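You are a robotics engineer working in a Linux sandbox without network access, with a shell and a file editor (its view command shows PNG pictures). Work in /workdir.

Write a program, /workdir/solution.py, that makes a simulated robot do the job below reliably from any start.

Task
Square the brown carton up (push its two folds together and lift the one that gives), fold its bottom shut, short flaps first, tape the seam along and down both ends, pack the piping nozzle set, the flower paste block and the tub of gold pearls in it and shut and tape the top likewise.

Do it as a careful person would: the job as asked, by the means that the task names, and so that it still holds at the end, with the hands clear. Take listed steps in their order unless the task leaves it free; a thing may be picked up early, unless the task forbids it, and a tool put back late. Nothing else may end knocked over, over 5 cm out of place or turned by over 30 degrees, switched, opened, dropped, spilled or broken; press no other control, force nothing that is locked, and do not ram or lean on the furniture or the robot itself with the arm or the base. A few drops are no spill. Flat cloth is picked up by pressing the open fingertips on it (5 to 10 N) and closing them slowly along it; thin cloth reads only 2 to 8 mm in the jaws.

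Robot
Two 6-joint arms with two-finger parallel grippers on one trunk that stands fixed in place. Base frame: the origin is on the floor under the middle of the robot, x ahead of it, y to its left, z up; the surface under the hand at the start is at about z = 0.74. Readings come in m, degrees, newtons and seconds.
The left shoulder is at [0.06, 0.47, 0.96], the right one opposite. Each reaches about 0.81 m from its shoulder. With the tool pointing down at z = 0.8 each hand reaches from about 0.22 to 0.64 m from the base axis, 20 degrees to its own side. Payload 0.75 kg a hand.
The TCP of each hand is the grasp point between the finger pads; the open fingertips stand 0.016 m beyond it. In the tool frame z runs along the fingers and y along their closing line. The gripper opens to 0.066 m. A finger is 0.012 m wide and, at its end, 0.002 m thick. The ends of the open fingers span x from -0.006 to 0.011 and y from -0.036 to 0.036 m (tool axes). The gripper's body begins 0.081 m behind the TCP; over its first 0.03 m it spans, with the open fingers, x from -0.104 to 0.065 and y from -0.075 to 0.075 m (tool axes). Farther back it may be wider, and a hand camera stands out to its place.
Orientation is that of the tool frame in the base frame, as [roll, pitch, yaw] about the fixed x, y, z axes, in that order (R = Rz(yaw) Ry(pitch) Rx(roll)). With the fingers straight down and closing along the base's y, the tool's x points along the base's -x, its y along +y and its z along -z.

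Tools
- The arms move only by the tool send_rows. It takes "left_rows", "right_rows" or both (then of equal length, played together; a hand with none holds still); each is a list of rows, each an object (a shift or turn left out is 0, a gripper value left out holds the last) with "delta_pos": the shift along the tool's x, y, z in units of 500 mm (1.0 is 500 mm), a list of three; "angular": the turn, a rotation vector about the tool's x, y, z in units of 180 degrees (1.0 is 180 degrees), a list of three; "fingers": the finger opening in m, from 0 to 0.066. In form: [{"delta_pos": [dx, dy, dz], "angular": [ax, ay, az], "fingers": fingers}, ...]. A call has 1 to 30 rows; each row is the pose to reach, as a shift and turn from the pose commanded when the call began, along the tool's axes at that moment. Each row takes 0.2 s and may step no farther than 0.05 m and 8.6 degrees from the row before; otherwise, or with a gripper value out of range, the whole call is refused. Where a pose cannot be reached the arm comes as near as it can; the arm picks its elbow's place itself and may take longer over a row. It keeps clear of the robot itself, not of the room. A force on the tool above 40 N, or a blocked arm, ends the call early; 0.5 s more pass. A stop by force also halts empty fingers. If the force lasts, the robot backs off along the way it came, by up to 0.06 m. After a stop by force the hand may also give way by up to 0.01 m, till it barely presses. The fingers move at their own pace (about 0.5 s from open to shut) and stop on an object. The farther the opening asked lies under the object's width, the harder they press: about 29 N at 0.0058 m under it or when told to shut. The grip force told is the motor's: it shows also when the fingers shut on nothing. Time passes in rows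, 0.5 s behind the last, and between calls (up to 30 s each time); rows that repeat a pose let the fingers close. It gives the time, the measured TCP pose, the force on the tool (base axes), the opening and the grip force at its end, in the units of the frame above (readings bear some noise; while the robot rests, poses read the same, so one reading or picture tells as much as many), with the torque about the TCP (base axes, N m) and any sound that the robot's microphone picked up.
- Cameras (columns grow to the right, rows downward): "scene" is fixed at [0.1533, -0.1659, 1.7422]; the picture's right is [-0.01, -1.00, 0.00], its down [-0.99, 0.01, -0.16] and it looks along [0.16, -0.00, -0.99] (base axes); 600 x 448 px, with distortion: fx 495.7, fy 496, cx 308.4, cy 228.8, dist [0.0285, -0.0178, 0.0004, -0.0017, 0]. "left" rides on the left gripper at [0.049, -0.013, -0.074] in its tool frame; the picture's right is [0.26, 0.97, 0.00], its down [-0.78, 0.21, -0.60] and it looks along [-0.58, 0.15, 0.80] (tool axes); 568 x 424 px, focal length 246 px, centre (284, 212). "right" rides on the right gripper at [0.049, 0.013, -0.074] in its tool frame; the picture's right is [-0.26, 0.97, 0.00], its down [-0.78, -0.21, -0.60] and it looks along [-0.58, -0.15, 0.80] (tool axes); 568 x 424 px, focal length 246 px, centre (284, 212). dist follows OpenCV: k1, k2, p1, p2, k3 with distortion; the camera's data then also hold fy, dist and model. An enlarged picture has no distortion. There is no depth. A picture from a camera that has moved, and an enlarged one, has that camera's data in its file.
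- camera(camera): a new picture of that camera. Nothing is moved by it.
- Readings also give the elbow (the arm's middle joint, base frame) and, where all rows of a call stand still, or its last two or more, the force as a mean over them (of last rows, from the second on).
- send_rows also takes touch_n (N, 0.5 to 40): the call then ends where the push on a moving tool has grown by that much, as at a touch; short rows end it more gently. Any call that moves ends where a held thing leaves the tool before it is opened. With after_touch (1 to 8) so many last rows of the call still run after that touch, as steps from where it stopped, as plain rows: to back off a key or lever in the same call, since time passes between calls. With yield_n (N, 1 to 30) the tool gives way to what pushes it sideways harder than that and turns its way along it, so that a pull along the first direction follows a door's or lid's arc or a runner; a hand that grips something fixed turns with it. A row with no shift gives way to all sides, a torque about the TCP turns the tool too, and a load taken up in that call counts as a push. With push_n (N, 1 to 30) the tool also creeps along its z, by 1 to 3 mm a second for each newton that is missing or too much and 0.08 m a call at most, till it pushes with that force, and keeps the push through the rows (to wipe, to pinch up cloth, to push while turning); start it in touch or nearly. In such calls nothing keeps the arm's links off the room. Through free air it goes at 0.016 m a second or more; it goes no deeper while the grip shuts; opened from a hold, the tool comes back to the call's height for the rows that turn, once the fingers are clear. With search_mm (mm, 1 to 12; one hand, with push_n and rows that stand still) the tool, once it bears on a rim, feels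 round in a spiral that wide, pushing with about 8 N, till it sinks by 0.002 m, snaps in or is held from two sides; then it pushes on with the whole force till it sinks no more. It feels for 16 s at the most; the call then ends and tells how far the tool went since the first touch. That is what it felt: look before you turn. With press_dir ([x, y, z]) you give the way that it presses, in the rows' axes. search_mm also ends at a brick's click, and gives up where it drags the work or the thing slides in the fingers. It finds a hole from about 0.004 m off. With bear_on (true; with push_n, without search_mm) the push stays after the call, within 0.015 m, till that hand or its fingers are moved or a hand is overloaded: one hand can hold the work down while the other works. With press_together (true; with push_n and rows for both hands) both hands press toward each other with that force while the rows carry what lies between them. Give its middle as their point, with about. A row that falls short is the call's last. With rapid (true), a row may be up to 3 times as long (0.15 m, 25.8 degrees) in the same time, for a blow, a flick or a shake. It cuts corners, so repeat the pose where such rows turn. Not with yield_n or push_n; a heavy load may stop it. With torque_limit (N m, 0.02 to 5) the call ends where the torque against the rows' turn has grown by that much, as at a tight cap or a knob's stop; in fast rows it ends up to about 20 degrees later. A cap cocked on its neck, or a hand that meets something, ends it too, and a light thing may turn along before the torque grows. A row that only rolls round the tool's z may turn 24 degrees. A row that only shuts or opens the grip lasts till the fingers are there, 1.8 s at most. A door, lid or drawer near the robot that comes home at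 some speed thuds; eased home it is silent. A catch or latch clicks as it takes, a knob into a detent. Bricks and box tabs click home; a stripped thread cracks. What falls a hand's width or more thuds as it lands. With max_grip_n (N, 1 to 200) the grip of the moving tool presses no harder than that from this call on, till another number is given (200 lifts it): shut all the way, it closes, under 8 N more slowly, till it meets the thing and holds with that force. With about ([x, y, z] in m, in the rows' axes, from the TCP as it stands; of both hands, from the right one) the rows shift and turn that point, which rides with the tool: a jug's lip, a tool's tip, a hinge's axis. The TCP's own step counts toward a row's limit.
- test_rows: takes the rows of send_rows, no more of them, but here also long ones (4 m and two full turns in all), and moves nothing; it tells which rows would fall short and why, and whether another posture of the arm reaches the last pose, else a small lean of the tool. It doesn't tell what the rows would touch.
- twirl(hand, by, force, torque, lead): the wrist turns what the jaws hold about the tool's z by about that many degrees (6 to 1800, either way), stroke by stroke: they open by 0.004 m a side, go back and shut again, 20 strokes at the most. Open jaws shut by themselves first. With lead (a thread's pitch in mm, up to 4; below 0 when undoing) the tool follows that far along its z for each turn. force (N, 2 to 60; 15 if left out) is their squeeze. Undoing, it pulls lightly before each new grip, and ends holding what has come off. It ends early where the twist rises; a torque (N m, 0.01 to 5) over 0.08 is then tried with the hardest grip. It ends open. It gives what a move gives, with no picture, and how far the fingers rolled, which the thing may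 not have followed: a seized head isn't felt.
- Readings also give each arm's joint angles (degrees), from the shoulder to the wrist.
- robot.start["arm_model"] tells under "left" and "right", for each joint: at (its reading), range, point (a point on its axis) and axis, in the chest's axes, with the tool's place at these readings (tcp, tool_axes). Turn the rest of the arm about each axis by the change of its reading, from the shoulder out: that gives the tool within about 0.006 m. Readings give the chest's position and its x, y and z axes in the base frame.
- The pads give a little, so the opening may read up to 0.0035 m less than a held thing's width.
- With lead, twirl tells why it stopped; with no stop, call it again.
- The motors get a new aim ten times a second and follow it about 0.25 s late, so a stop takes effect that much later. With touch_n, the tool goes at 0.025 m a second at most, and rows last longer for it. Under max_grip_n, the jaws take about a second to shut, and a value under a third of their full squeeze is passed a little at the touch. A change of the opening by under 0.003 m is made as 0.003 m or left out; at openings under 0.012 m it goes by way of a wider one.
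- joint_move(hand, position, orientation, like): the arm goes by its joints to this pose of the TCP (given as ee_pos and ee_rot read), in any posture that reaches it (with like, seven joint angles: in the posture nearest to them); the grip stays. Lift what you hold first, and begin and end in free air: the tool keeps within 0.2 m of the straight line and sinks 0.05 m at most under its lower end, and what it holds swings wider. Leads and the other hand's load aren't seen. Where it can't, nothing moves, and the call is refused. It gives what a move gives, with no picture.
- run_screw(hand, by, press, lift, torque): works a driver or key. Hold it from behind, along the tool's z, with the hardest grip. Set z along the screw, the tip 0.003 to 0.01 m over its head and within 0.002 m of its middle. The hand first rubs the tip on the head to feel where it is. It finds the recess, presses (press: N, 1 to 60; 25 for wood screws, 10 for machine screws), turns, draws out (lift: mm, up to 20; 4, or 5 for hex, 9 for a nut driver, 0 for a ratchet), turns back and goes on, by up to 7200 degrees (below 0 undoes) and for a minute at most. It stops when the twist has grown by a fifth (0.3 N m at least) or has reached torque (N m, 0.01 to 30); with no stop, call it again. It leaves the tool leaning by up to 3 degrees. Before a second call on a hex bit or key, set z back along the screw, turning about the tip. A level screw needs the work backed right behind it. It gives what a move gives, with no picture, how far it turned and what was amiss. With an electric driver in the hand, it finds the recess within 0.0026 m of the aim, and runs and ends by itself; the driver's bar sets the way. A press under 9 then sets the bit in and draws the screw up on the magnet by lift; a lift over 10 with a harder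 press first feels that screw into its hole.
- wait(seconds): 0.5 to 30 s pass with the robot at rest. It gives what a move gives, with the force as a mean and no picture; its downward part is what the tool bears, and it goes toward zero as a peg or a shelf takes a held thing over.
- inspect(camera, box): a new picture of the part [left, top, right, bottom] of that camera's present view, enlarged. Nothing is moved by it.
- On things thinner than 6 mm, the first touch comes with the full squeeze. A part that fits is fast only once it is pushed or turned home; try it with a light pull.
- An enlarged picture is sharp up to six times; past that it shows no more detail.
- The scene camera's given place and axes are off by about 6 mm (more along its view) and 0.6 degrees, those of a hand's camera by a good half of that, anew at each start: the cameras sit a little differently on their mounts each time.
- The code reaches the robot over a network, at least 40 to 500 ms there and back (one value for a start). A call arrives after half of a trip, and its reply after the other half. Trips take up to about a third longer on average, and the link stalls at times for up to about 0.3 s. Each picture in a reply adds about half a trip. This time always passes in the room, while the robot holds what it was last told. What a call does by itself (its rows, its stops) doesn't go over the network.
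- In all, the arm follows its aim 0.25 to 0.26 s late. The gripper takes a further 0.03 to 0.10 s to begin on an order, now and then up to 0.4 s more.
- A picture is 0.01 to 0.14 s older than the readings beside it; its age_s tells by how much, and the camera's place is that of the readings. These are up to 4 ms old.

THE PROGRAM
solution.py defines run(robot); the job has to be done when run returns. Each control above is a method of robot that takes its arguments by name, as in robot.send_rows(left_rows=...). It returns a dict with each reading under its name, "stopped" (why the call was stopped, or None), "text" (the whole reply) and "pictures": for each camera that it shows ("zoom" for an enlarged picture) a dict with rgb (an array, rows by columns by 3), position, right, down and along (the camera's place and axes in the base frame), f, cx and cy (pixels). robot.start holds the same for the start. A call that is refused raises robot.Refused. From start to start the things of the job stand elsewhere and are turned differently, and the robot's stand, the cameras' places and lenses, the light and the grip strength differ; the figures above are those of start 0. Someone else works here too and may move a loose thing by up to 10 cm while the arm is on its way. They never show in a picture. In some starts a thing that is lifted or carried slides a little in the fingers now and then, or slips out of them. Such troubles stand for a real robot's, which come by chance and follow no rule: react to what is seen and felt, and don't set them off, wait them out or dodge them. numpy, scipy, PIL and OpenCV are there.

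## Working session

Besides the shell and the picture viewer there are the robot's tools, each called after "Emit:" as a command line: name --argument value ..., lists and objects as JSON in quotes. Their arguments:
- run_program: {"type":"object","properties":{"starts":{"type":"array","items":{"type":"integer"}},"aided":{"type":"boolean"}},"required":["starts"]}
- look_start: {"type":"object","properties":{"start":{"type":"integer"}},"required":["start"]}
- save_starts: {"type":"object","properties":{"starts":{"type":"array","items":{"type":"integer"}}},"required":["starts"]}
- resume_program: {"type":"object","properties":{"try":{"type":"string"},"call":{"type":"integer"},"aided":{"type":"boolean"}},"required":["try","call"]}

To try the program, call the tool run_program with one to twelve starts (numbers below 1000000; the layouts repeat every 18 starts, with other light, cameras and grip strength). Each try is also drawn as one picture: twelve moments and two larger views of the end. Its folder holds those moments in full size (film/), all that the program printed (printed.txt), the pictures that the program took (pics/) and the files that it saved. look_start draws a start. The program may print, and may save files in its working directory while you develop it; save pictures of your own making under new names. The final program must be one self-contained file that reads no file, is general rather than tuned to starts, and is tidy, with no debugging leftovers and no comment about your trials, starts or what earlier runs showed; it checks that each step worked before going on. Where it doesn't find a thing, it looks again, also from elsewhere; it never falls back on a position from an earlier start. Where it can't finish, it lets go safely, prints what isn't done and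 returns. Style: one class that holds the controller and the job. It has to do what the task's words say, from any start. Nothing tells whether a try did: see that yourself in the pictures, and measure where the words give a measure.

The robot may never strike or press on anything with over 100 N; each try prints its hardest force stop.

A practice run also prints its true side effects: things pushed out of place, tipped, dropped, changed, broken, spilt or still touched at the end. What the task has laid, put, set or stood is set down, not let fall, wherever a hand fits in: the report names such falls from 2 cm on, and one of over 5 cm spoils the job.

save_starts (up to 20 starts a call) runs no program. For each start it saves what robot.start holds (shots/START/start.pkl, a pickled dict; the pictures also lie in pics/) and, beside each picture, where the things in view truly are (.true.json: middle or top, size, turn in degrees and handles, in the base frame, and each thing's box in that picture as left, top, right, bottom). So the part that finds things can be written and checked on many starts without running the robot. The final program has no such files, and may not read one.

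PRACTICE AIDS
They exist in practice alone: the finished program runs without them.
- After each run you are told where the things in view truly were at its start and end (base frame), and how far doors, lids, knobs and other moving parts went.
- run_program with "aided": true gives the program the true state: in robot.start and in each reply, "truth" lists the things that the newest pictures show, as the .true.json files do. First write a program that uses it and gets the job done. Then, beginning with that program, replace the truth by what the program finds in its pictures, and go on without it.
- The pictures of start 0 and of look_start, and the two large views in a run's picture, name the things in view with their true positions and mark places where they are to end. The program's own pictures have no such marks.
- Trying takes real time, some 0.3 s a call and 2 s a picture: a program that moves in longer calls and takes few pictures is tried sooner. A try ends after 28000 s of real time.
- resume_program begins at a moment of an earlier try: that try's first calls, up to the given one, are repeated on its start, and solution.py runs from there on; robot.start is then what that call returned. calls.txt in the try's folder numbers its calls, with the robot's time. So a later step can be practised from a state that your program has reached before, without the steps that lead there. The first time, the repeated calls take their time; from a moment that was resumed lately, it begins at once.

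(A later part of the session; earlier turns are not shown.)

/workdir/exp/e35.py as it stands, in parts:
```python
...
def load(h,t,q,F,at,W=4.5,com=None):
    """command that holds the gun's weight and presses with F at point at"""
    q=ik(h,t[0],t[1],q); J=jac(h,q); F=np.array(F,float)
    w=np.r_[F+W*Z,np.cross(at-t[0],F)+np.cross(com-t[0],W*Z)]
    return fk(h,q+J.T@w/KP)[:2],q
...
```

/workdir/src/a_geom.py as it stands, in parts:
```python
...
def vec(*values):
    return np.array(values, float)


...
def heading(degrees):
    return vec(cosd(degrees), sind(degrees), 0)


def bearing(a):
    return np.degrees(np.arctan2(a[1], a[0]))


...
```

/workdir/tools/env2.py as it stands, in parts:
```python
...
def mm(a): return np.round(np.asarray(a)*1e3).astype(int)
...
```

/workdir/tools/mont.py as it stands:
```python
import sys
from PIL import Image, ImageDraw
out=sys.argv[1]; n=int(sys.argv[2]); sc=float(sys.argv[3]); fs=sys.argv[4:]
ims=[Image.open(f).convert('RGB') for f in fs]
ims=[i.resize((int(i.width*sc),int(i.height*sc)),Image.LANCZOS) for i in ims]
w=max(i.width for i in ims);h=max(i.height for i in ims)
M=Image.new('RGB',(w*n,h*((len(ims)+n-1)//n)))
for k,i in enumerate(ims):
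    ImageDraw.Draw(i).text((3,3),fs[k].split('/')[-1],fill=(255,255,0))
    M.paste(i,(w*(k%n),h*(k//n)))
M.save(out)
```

```bash
cd /workdir && cat tools/dry2.py tools/env2.py tools/body.py; cat /tmp/t6.py | head -60
```

```text
"""dry run of solution.py (new core). usage: dry2.py runs/X callno [v] | dry2.py start N [v]"""
import sys,pickle,runpy,numpy as np,os,json,glob
sys.path.insert(0,'/workdir/tools')
from body import *
from scipy.spatial.transform import Rotation as Rot
QLO=np.radians([-175,-104,2,-172,-105,-172]); QHI=np.radians([175,70,178,172,126,172])
G=runpy.run_path('/workdir/solution.py'); ST=G.get('STATE'); n=int(sys.argv[2]); fk,ik=G['forward'],G['inverse']
if sys.argv[1]=='start':
    last={k:v for k,v in pickle.load(open(f'/workdir/shots/{n}/start.pkl','rb')).items() if k!='pictures'}
    last['truth']=[t for f in glob.glob(f'/workdir/shots/{n}/pics/*.true.json') for t in json.load(open(f))['things']]; n=0
else:
    log=[l for l in pickle.load(open(sys.argv[1]+'/log.pkl','rb')) if l[1] not in('camera','inspect')]; last=([l for l in log if l[0]<=n] or log[:1])[-1][3]
os.makedirs('/tmp/dry',exist_ok=True); os.chdir('/tmp/dry')
class F:
    class Refused(Exception): pass
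    def __init__(s):
        s.d=dict(last); s.d['truth']=list(ST['truth'].values()) if ST else last.get('truth',[])
        s.c={h:((ST.get('cmd') or ST['sent'])[h] if ST and ST["n"]==n else (np.array(last[h+'_ee_pos']),Rot.from_euler('xyz',last[h+'_ee_rot'],degrees=True).as_matrix())) for h in('left','right')}
        s.q={h:np.radians(np.delete(last[h+'_joint angles'],2)) for h in s.c}; s.k=n; s.t=0; s.start=s.out()
    def out(s):
        for h in s.c:
            s.d[h+'_ee_pos']=list(s.c[h][0]); s.d[h+'_ee_rot']=list(Rot.from_matrix(s.c[h][1]).as_euler('xyz',degrees=True)); s.d[h+'_joint angles']=list(np.insert(np.degrees(s.q[h]),2,0))
        c=dict(rgb=np.zeros((448,600,3),np.uint8),position=np.array([.15,-.16,1.74]),right=np.array([0,-1.,0]),down=np.array([-.99,0,-.16]),along=np.array([.16,0,-.99]),f=495,cx=300,cy=224)
        return dict(s.d,clock=s.t,stopped=None,text='',pictures={k:c for k in('scene','left','right','zoom')})
    def send_rows(s,**kw):
        s.k+=1; S=dict(s.c); N=max(len(kw.get(h+'_rows') or []) for h in s.c); bad={}
        def note(k,v): bad[k]=min(bad.get(k,1e9),v)
        assert N<=30
        for i in range(N):
            for h in s.c:
                if not kw.get(h+'_rows'): continue
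                r=kw[h+'_rows'][i]; p0,R0=S[h]
                p=p0+R0@np.array(r.get('delta_pos',[0,0,0]))*.5; R=R0@Rot.from_rotvec(np.array(r.get('angular',[0,0,0]))*np.pi).as_matrix()
                assert np.linalg.norm(p-s.c[h][0])<=.05 and np.degrees(Rot.from_matrix(R.T@s.c[h][1]).magnitude())<=8.6
                s.c[h]=(p,R); q=ik(h,p,R,s.q[h])
                if 'fingers' in r: s.d[h+'_opening']=r['fingers']
                if q[2]<np.radians(46): note(h[0]+' q3',np.degrees(q[2]))
                if abs(q[4])<np.radians(10): note(h[0]+' q5',abs(np.degrees(q[4])))
                for j in np.where((q<QLO)|(q>QHI))[0]: note(h[0]+' LIMIT q%d'%(j+1),-abs(np.degrees(q[j])))
                if np.abs(q-s.q[h]).max()>0.45: note(h[0]+' jump',-np.degrees(np.abs(q-s.q[h]).max()))
                s.q[h]=q
            if i%2==0 or i==N-1:
                B={h:body(G,h,s.q[h],s.d[h+'_opening']) for h in s.c}; g=gap(B['left'],B['right'])
                if g<0.02: note('arms',g*1e3)
                for h in s.c:
                    if plate(B[h])<0.02: note(h[0]+' plate',plate(B[h])*1e3)
                    z=(B[h][0][:,2]-B[h][1]).min()-0.74
                    if z<0.008: note(h[0]+' table',z*1e3)
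        if bad: print('>>>',s.k,{k:round(v) for k,v in bad.items()},file=sys.stderr if len(sys.argv)<4 else sys.stdout)
        s.t+=0.8+0.2*N
        return s.out()
    def wait(s,seconds): s.k+=1; s.t+=seconds; return s.out()
    def __getattr__(s,k):
        def f(**kw): s.k+=1; s.t+=0.4; return s.out()
        return f
r=F(); o=sys.stdout
if len(sys.argv)<4: sys.stdout=open('/dev/null','w')
G['run'](r); print('dry ok, calls to',r.k,'sim s',round(r.t),file=o)
import glob,json,pickle,os,sys
for _f in sorted(glob.glob('/workdir/src/[a-y]_*.py')): exec(compile(open(_f).read(),_f,'exec'))
from PIL import Image
np.set_printoptions(precision=4,suppress=True,linewidth=220)
def mm(a): return np.round(np.asarray(a)*1e3).astype(int)
def loadpic(path):
    c=json.load(open(path.replace('.png','.json'))); c['rgb']=np.array(Image.open(path).convert('RGB')); return c
def loadview(path): return view_of(loadpic(path))
def loadlog(run): return pickle.load(open(f'/workdir/runs/{run}/log.pkl','rb'))
def truth_of(log):
    T={}
    for l in log:
        if l[1] in('camera','inspect'):
            for t in l[3] or []: T.setdefault(t['name'].replace('brown carton ',''),t)
    return T
def flat_world(c,yaw):
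    u=heading(yaw+180); R=np.column_stack([u,Z,np.cross(u,Z)]); o=level(c)+(TABLE+CARD)*Z+R@(HALF_WIDTH*vec(-cosd(2),sind(2),0))
    return [b@R.T+o for b in carton_blocks(2)]
def draw(view,pix,col=(0,255,0),k=2,im=None):
    im=cv2.resize(view.rgb,None,fx=k,fy=k,interpolation=cv2.INTER_CUBIC) if im is None else im
    for p in pix:
        if np.isfinite(p).all(): cv2.circle(im,tuple(np.round(((p+.5)*k-.5)*8).astype(int)),10,col,-1,cv2.LINE_AA,3)
    return im
def save(ims,ncol=2,path='/workdir/out/m.png'):
    h=max(i.shape[0] for i in ims); w=max(i.shape[1] for i in ims); o=np.zeros((h*((len(ims)+ncol-1)//ncol),w*ncol,3),np.uint8)
    for n,i in enumerate(ims): o[n//ncol*h:n//ncol*h+i.shape[0],n%ncol*w:n%ncol*w+i.shape[1]]=i
    Image.fromarray(o).save(path)
def shots(run):
    """(log entry, path) of each picture the program took"""
    L=[l for l in loadlog(run) if l[1] in('camera','inspect')]
    F=sorted((f for f in glob.glob(f'/workdir/runs/{run}/pics/*.png') if not os.path.basename(f).startswith('000')),key=lambda f:int(os.path.basename(f).split('_')[0]))
    return list(zip(L,F[len(F)-len(L):] if len(F)>len(L) else F))
import numpy as np
def _box(x,y,z,d=12):
    g=[np.linspace(a,b,max(2,int((b-a)/d)+1)) for a,b in(x,y,z)]; P=np.stack(np.meshgrid(*g,indexing='ij'),-1)
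    m=np.ones(P.shape[:3],bool); m[1:-1,1:-1,1:-1]=False; return P[m]/1e3
def hand_points(h,op):
    c=-13 if h=='left' else 13; o=op*500
    P=[_box((-25,25),(-75,75),(-100,-73)),_box((-104,-65),(-22,22),(-125,-90)),_box((-121,-80),(-22,22),(-140,-118)),_box((-70,-20),(-15,15),(-135,-105)),_box((42,65),(c-13,c+13),(-88,-62)),_box((20,45),(-10,10),(-100,-82)),_box((-22,22),(-28,28),(-200,-100))]
    for s in(1,-1):
        for z,hx,t in((16,6,3),(0,8,7),(-20,16,14),(-40,28,26),(-60,30,27)):
            P.append(np.array([[x,s*(o+y),z] for x in(-hx,0,hx) for y in(0,t)])/1e3)
    return np.vstack(P)
def body(G,h,q,op):
    p,R,J,_=G['forward'](h,q); H=hand_points(h,op)@R.T+p; t=np.linspace(0,1,14)[:,None]
    A=np.vstack([J[1]+(J[2]-J[1])*t,J[2]+(J[3]-J[2])*t]); return np.vstack([H,A]),np.r_[np.zeros(len(H)),np.full(14,.04),np.full(14,.032)],len(H)
def gap(a,b):
    from scipy.spatial.distance import cdist
    return (cdist(a[0],b[0])-a[1][:,None]-b[1][None]).min()
def plate(a):
    P,r,n=a; P,r=np.vstack([P[:n],P[n+8:]]),np.r_[r[:n],r[n+8:]]
    return (np.hypot(np.maximum(P[:,0]-0.174,0),np.maximum(P[:,2]-0.86,0))-r).min()
exec(open('/workdir/tools/env2.py').read()); exec(open('/workdir/tools/body.py').read())
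l=[l for l in loadlog('044_start1') if l[1]=='camera']; print([round(k[4]['clock'],1) for k in l[:3]])
LAY=[]
for s in range(18):
    T={t['name']:t for f in glob.glob(f'shots/{s}/pics/*.true.json') for t in json.load(open(f))['things']}
    t=T['brown carton inside']; u=heading(t['yaw']+180); v=np.cross(u,Z); c=vec(*t['top'][:2],0.745)+0.045*v
    LAY.append(dict(c=c-0.075*u,u=u,lx=T.get('carton leaflet',{'centre':[c[0]+0.32]})['centre'][0],cf=c))
pickle.dump(LAY,open('/tmp/LAY.pkl','wb'))
def view_goal(h,c,az,tilt,roll):
    m=SIDE[h]; r=unit(level(c-shoulder(h))); d=spin(Z,m*az)@r; R=axes(d*sind(tilt)-Z*cosd(tilt),-d)@spin(Z,m*roll)
    p=c-0.27*R@vec(-.58,.15*m,.8)-R@vec(.049,-.013*m,-.074); p[2]=max(p[2],0.92)
    while stretch(h,p,R)>0.53: p=p-0.01*unit(level(p-R[:,2]*HAND-shoulder(h)))
    return p,R
def ok(h,q,L):
    B=body(globals(),h,q,0.066); P=B[0]
    return (P[:,2]-B[1]).min()>0.84 and plate(B)>0.035 and (P[:,0]-np.clip(P[:,2]-0.74,0,0.3)*0.65<L['lx']-0.13).all() and abs(q[3])<2.3 and 0.3<q[4]<2.0 and abs(q[5])<2.7 and q[2]<2.5
def cam(h,q,x):
    m=SIDE[h]; p,R=forward(h,q+x[:6])[:2]; Rc=np.array([[.26*m,.97,0],[-.78,.21*m,-.6],[-.58,.15*m,.8]]).T
    return View(None,p+R@(vec(.049,-.013*m,-.074)+x[6:9]),R@Rotation.from_rotvec(x[9:12]).as_matrix()@Rc,vec(246,246),vec(284,212),np.zeros(5))
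def info(h,q,L):
    u=L['u']; v=np.cross(u,Z); P=np.array([L['c']+a*u+b*v for a in(-.18,0,.18) for b in(-.12,0,.12) if a or b])
    f=lambda x:project(cam(h,q,x),(P-L['c'])@spin(Z,np.degrees(x[14])+1e-9).T+L['c']+np.r_[x[12:14],0]); f0=f(np.zeros(15))
    k=(f0>5).all(1)&(f0<[563,419]).all(1); J=np.array([(f(1e-5*e)-f0)[k].ravel()/1e-5 for e in np.eye(15)]).T
    return J.T@J/0.6**2,k.sum()
C=[]
for az in range(-150,181,30):
  for tilt in(0,25,45,65):
    for roll in range(-150,181,30):
      if tilt==0 and az: continue
      I=[]
      for h,s in[(h,s) for s in(7,8,15,9,0,10) for h in HANDS]:
        p,R=view_goal(h,LAY[s]['c'],az,tilt,roll); q=inverse(h,p,R)
        if (R@vec(-.58,.15*SIDE[h],.8))[2]>-0.5 or not ok(h,q,LAY[s]): break
        i,n=info(h,q,LAY[s]); I.append(i)
        if n<5: break
      else: C.append(((az,tilt,roll),np.array(I),np.degrees(q)))
print(len(C)); sig=np.r_[np.radians([.9,.5,.5,2.5,2,3]),[.0025]*3,[.004]*3,.003,.003,.004]
WQ=np.radians([[38,35,77,51,66,-9],[29,46,118,115,84,-76],[37,20,125,3,30,-18],[11,31,104,8,44,-84],[55,30,70,0,75,100],[45,20,90,-30,60,50]])
WJ=[jacobian('left',q)[:3] for q in WQ]
def score(S):
    K=np.linalg.inv(sum(C[i][1] for i in S)+np.diag(sig**-2.))[::2,:6,:6]
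    return np.sqrt(np.mean([np.trace(J@k@J.T) for k in K for J in WJ]))
for n in(3,4,5,6):
    S=[]
    for _ in range(n): S.append(min(range(len(C)),key=lambda i:score(S+[i])))
    for _ in range(2):
        for k in range(n): S[k]=min(range(len(C)),key=lambda i:score(S[:k]+[i]+S[k+1:]))
    print(n,round(score(S)*1e3,2),[(C[i][0],C[i][2][3:].round().astype(int).tolist()) for i in S])
```

```bash
cd /workdir && cat > /tmp/lay.py <<'E'
exec(open('/workdir/tools/env2.py').read())
for s in range(18):
    T={t['name']:t for f in glob.glob(f'shots/{s}/pics/*.true.json') for t in json.load(open(f))['things']}
    t=T['brown carton inside']; u=heading(t['yaw']+180); v=np.cross(u,Z); c=vec(*t['top'][:2],0.745)+0.045*v
    f=lambda n:('%4d %4d y%4d'%(*mm(T[n]['centre'][:2]),T[n]['yaw']) if n in T else '      -        ')
    print('%2d'%s,'c%4d %4d g%3d'%(*mm(c[:2]),bearing(u)-90),'|',' | '.join(f(n) for n in('piping nozzle set','flower paste block','tub of gold pearls','red tape gun','carton leaflet')))
print(sorted(T))
E
python3 /tmp/lay.py; ls runs/044_start9/pics | head -8; python3 tools/mont.py out/m.png 2 1 runs/044_start{1,9,12,15}/pics/$(ls runs/044_start9/pics | grep scene.png | sed -n 2p)
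```

```text
 0 c 320 -150 g  0 |  276  102 y  77 |  350   75 y -90 |  445   55 y -90 |  345 -545 y  10 |  640 -225 y -90
 1 c 361  -90 g  3 |  277   89 y -81 |  379  150 y -91 |  520  115 y-116 |  387 -444 y   2 |  698 -216 y -87
 2 c 411 -184 g-30 |  297   88 y -96 |  410  108 y  78 |  509   83 y -73 |  406 -515 y   4 |  704 -187 y -99
 3 c 396 -130 g 15 |  320   71 y -23 |  437   96 y -63 |  553  106 y -63 |  427 -450 y  13 |       -        
 4 c 361  -96 g  0 |  286  167 y 114 |  398  140 y-172 |  491  114 y -91 |  415 -482 y  -2 |  682 -145 y -96
 5 c 320  -50 g  0 |  230  166 y-111 |  336  212 y -60 |  445  155 y -90 |       -         |  640 -125 y -90
 6 c 451 -134 g -1 |  331   64 y 118 |  442  145 y -42 |  561  100 y-102 |  456 -496 y  16 |  758 -135 y -79
 7 c 508 -217 g-34 |  406   11 y 168 |  519   45 y -83 |  600   86 y -97 |  502 -554 y  14 |  795 -191 y -79
 8 c 318  -72 g-29 |  239  158 y-105 |  346  152 y  69 |  466  174 y-113 |  335 -440 y   1 |  579 -124 y -92
 9 c 395 -206 g-30 |  283   86 y -71 |  405   45 y -61 |  494   50 y -99 |  393 -547 y  13 |  701 -301 y -89
10 c 352  -18 g-10 |  284  248 y  39 |  398  242 y-127 |  494  216 y -70 |  389 -362 y  20 |  708  -68 y -92
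11 c 320 -100 g  0 |  239   66 y-116 |  366   84 y  67 |  445  105 y -90 |  345 -495 y  10 |  640 -175 y -90
12 c 346  -27 g-13 |  243  197 y -85 |  334  194 y -75 |  435  198 y-106 |  349 -373 y  22 |  630 -135 y -91
13 c 445 -201 g-26 |  354   29 y -83 |  439    5 y -93 |  525    2 y -73 |  429 -577 y  14 |  726 -250 y -85
14 c 357 -128 g 11 |  286  131 y -15 |  407  136 y 154 |  513  115 y -90 |  374 -508 y  23 |  704 -239 y-101
15 c 430    8 g  8 |  338  259 y -52 |  457  253 y  19 |  557  218 y -65 |  421 -368 y  25 |  738  -47 y -94
16 c 403  -75 g-53 |  307  209 y  14 |  420  137 y  74 |  502  130 y -94 |       -         |       -        
17 c 320 -100 g  0 |  230   92 y-169 |  350  125 y -90 |  445  105 y -90 |  345 -495 y  10 |  640 -175 y -90
['brown carton', 'brown carton back bottom flap', 'brown carton back top flap', 'brown carton back wall', 'brown carton front bottom flap', 'brown carton front top flap', 'brown carton inside', 'brown carton left bottom flap', 'brown carton left top flap', 'brown carton left wall', 'brown carton right top flap', 'carton leaflet', 'flower paste block', 'piping nozzle set', 'red tape gun', 'tub of gold pearls']
000_left.json
000_left.png
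000_right.json
000_right.png
000_scene.json
000_scene.png
003_scene.json
003_scene.pngTraceback (most recent call last):
  File "/workdir/tools/mont.py", line 4, in <module>
    ims=[Image.open(f).convert('RGB') for f in fs]
         ~~~~~~~~~~^^^
    fp = builtins.open(filename, "rb")
FileNotFoundError: [Errno 2] No such file or directory: 'runs/044_start1/pics/003_scene.png'
```

View /workdir/out/m.png

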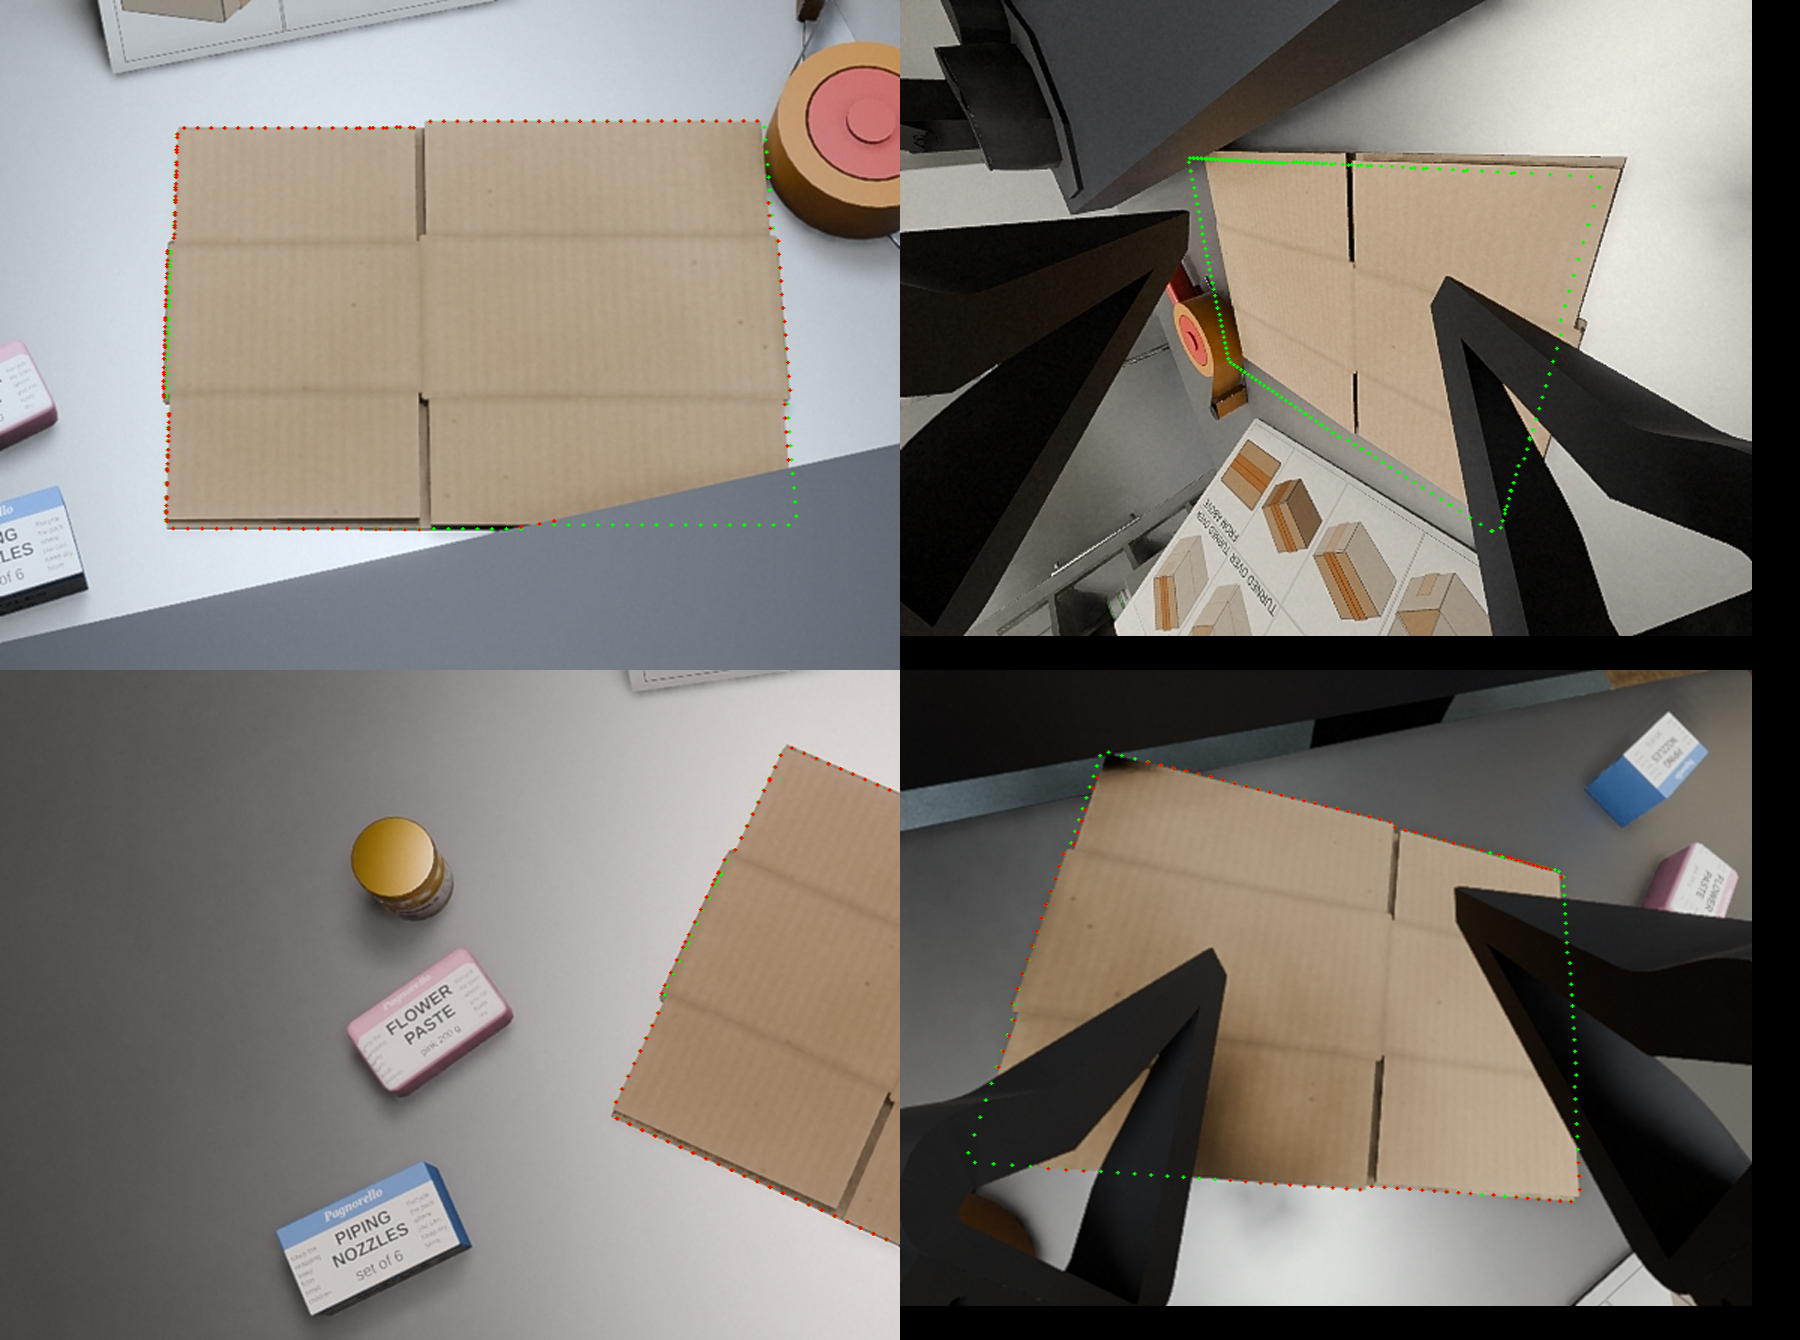

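```bash
cd /workdir && python3 tools/mont.py out/m.png 2 1 $(for s in 1 9 12 15; do ls runs/044_start$s/pics/*scene.png | sed -n 2p; done)
```

```text
(no output)
```

View /workdir/out/m.png

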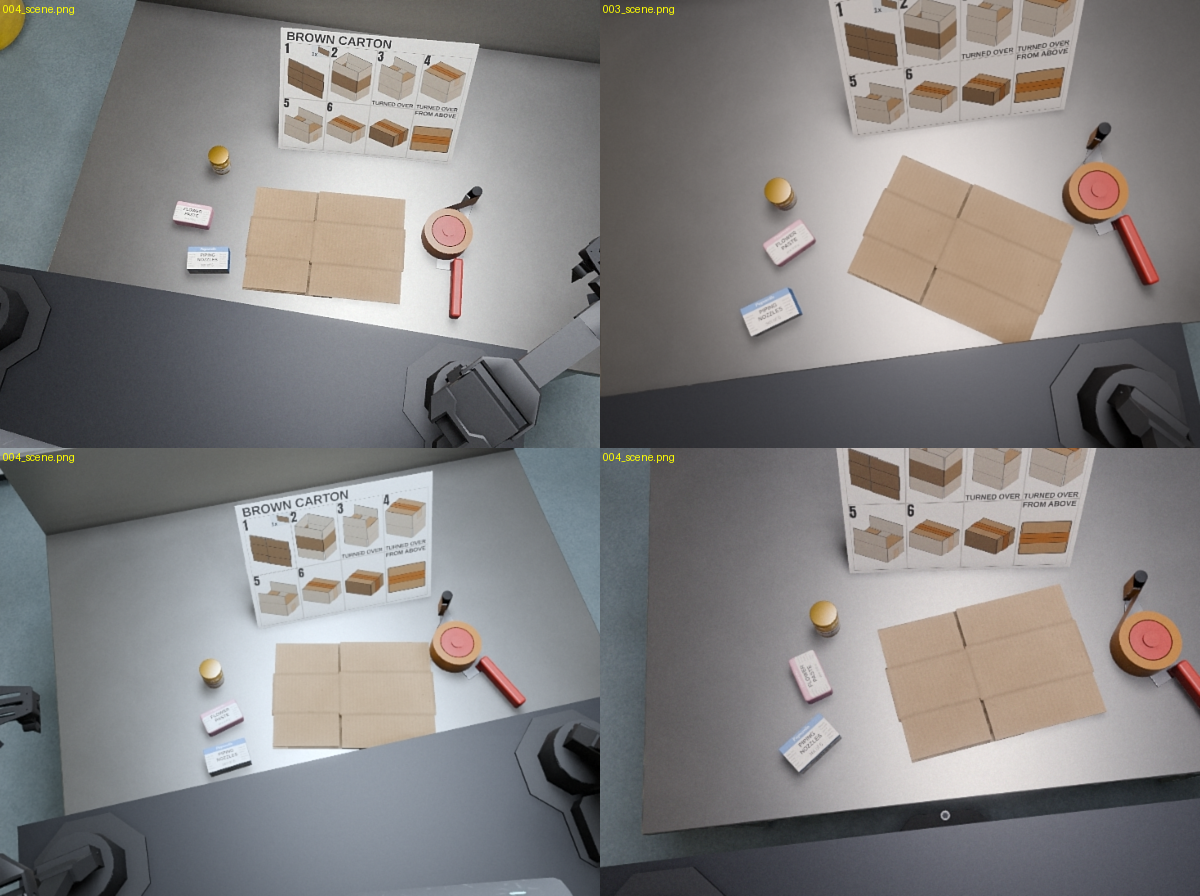

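```bash
cd /workdir && python3 - <<'E'
import json,glob
T={t['name']:t for f in glob.glob('shots/15/pics/*.true.json') for t in json.load(open(f))['things']}
for k in('carton leaflet','flower paste block','tub of gold pearls','red tape gun','brown carton','brown carton left wall'): print(T[k])
E
cat runs/044_start9/calls.txt | head -12; tail -30 exp/e30.py; tail -12 exp/e31.py
```

```text
{'name': 'carton leaflet', 'centre': [0.738, -0.047, 0.873], 'size': [0.42, 0.193, 0.265], 'yaw': -94.0, 'tilt': 0, 'foot_top_z': [0.74, 1.005], 'box': [0, 212, 163, 424]}
{'name': 'flower paste block', 'centre': [0.457, 0.253, 0.757], 'size': [0.085, 0.05, 0.034], 'yaw': 19.0, 'tilt': 0, 'foot_top_z': [0.74, 0.774], 'box': [199, 79, 249, 151]}
{'name': 'tub of gold pearls', 'centre': [0.557, 0.218, 0.772], 'size': [0.048, 0.048, 0.064], 'yaw': -65.0, 'tilt': 0, 'foot_top_z': [0.74, 0.804], 'box': [172, 156, 211, 204]}
{'name': 'red tape gun', 'centre': [0.421, -0.368, 0.769], 'size': [0.307, 0.125, 0.058], 'yaw': 25.0, 'tilt': 0, 'foot_top_z': [0.74, 0.798], 'handles': [[0.343, -0.423, 0.769]]}
{'name': 'brown carton', 'centre': [0.429, 0.009, 0.742], 'size': [0.21, 0.101, 0.004], 'yaw': -82.0, 'tilt': 0, 'foot_top_z': [0.74, 0.743], 'box': [103, 0, 125, 91]}
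{'name': 'brown carton left wall', 'centre': [0.424, 0.038, 0.748], 'moves': 'turns', 'axis': [-0.99, -0.15, 0.0], 'pivot': [0.435, -0.036, 0.749], 'now': 2.0, 'shut_open': [90.0, 0.0], 'box': [0, 0, 122, 88]}
1 1.0 s send_rows
2 4.6 s send_rows
3 4.7 s camera
4 4.8 s inspect
5 4.9 s inspect
6 5.0 s inspect
7 12.0 s send_rows
8 12.2 s camera
9 14.9 s send_rows
10 14.9 s camera
11 16.8 s send_rows
12 16.9 s camera
            p,R=b.pose(h); q=b.q(h); qc=ik(h,*b.cmd[h],q); S[h]=dict(p=p,R=R,F=0*Z,q=q,s=np.clip((qc-q+SAG)/FRIC,-1,1))
    for i in range(m):
        T={h:w[min(i,len(w)-1)] for h,w in paths.items()}
        n=int(max(max(np.linalg.norm(t[0]-S[h]['p'])/step,np.degrees(Rot.from_matrix(S[h]['R'].T@t[1]).magnitude())/astep,np.linalg.norm(t[2]-S[h]['F'])/2.5) for h,t in T.items()))+1
        for h,t in T.items():
            s=S[h]; p0,R0,F0=s['p'],s['R'],s['F']; d=Rot.from_matrix(R0.T@t[1]).as_rotvec()
            for k in range(1,n+1):
                p=p0+(t[0]-p0)*k/n; R=R0@Rot.from_rotvec(d*k/n).as_matrix(); F=F0+(t[2]-F0)*k/n
                q=ik(h,p,R,s['q']); s['s']=np.clip(s['s']+(q-s['q'])/0.004,-1,1); s['q']=q
                w=np.r_[F,np.cross(R@t[3],F)]
                if h in W: w=w+np.r_[W[h][0]*Z,np.cross(R@W[h][1],W[h][0]*Z)]
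                rows[h].append(fk(h,q+jac(h,q).T@w/KP-SAG+FRIC*s['s'])[:2]+(t[4],))
            s.update(p=t[0],R=t[1],F=t[2])
    ok=b.go(**rows,step=0.049,astep=8.5,quiet=True,**kw)
    for h in paths: S[h]['cmd']=b.cmd[h][0] if ok else 9*Z
    return ok
def run(robot):
    b=B(robot,STATE); C=V(0.353,-0.036,0.866); u=U(60); v=np.cross(u,Z); G=b.mem['G']; M=np.array([u,v,Z]); b.mem['trk'].pop('right')
    def P(a,z,th,Fu=0,Fz=0):
        return at_roller(C+a*u+z*Z,gunR(u,th),G)+(Fu*u+Fz*Z,G[1].T@(ROLLER-G[0]),None)
    def mv(*L,step=0.006,left=None):
        track(b,{'right':[P(*l) for l in L],'left':left or [b.mem['L']]},step=step,W={'right':(5.5,G[1].T@(V(0.03,0,0)-G[0]))})
        p,R=b.pose('right'); Rg=R@G[1].T; print(b.n,L[-1],'roller',np.round(M@(p+Rg@(ROLLER-G[0])-C)*1e3),'th %.0f'%np.degrees(np.arctan2(Rg[:,0]@u,-Rg[2,0])),'o%.1f'%(b.last['right_opening']*1e3),'L',np.round(M@(b.pose('left')[0]-C)*1e3),'q',np.round(np.degrees(b.q('right'))))
    mv((0.10,0.066,-52,1,-7)); mv((0.112,0.066,-55,1,-5)); mv((0.122,0.06,-57,0,-2)); mv((0.122,0.042,-60,0,0),(0.117,0.042,-60,-5.5,0)); b.pic(); inhand(b,G); b.mark('a')
    mv((0.117,0.025,-60,-5.5,0)); mv((0.117,0.0,-60,-5.5,0)); b.pic(); b.tr(); G=inhand(b,G); b.mem['G']=G; b.mark('b')
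    for th in(-50,-42,-35,-28): mv((0.117,0.0,th,-5,0))
    b.pic(); inhand(b,G); b.mark('c')
    mv((0.15,0.0,-30,0,0)); mv((0.16,0.1,-30,0,0),step=0.012); mv((0.05,0.16,-20,0,0),(-0.05,0.16,0,0,0),step=0.02); b.pic(); b.tr()
    p,R=b.pose('left'); b.go(left=(p+0.06*Z+0.03*v,R,0.066),quiet=True); 
    b.jgo(left=(C+0.17*u+0.08*v+0.06*Z,frame(-u*0.5-v*0.5-Z*0.7,u+v),0.066),quiet=True); b.pic('left'); b.zoom(C+0.05*Z,0.17); b.mark('d')
    S={'left':1,'right':-1}
    def pads(C,g,k,F,gap=0,up=0):
        v=np.cross(U(g),Z); return {h:wall_pose(C+up*Z,s*v,0.0785,rv(s*v,-s*180*k),25-60*k,F,gap=gap) for h,s in S.items()}
    def mv(L,**k):
        track(b,{h:[l[h] for l in L] for h in S},**k); print(b.n,*[np.round((b.pose(h)[0]-L[-1][h][0])*1e3) for h in S]); b.pic(); b.tr()
    b.jgo(**{h:t[:2]+(0.066,) for h,t in pads(C,g0,0,0,0.05,0.1).items()},quiet=True)
    mv([pads(C,g0,0,0,0.04),pads(C,g0,0,0,0.01)]); mv([pads(C,g0,0,0,0),pads(C,g0,0,6)],step=0.008); b.mark('b')
    D=V(0.36,0.0,0.93)
    mv([pads(C+0.02*Z,g0,0,6),pads(D,85,0,6)],step=0.012)
    mv([pads(D,85,k,6) for k in np.linspace(0,0.5,13)[1:]],astep=7.9); mv([pads(D,85,k,6) for k in np.linspace(0.5,1,13)[1:]],astep=7.9)
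    E=V(0.36,0.04,0.81); mv([pads(E+0.02*Z,85,1,6),pads(E-0.01*Z,85,1,6)],step=0.01); b.mark('c')
    mv([pads(E,85,1,0),pads(E,85,1,0,0.03),pads(E,85,1,0,0.08,0.15)],step=0.015); b.mark('d')
```

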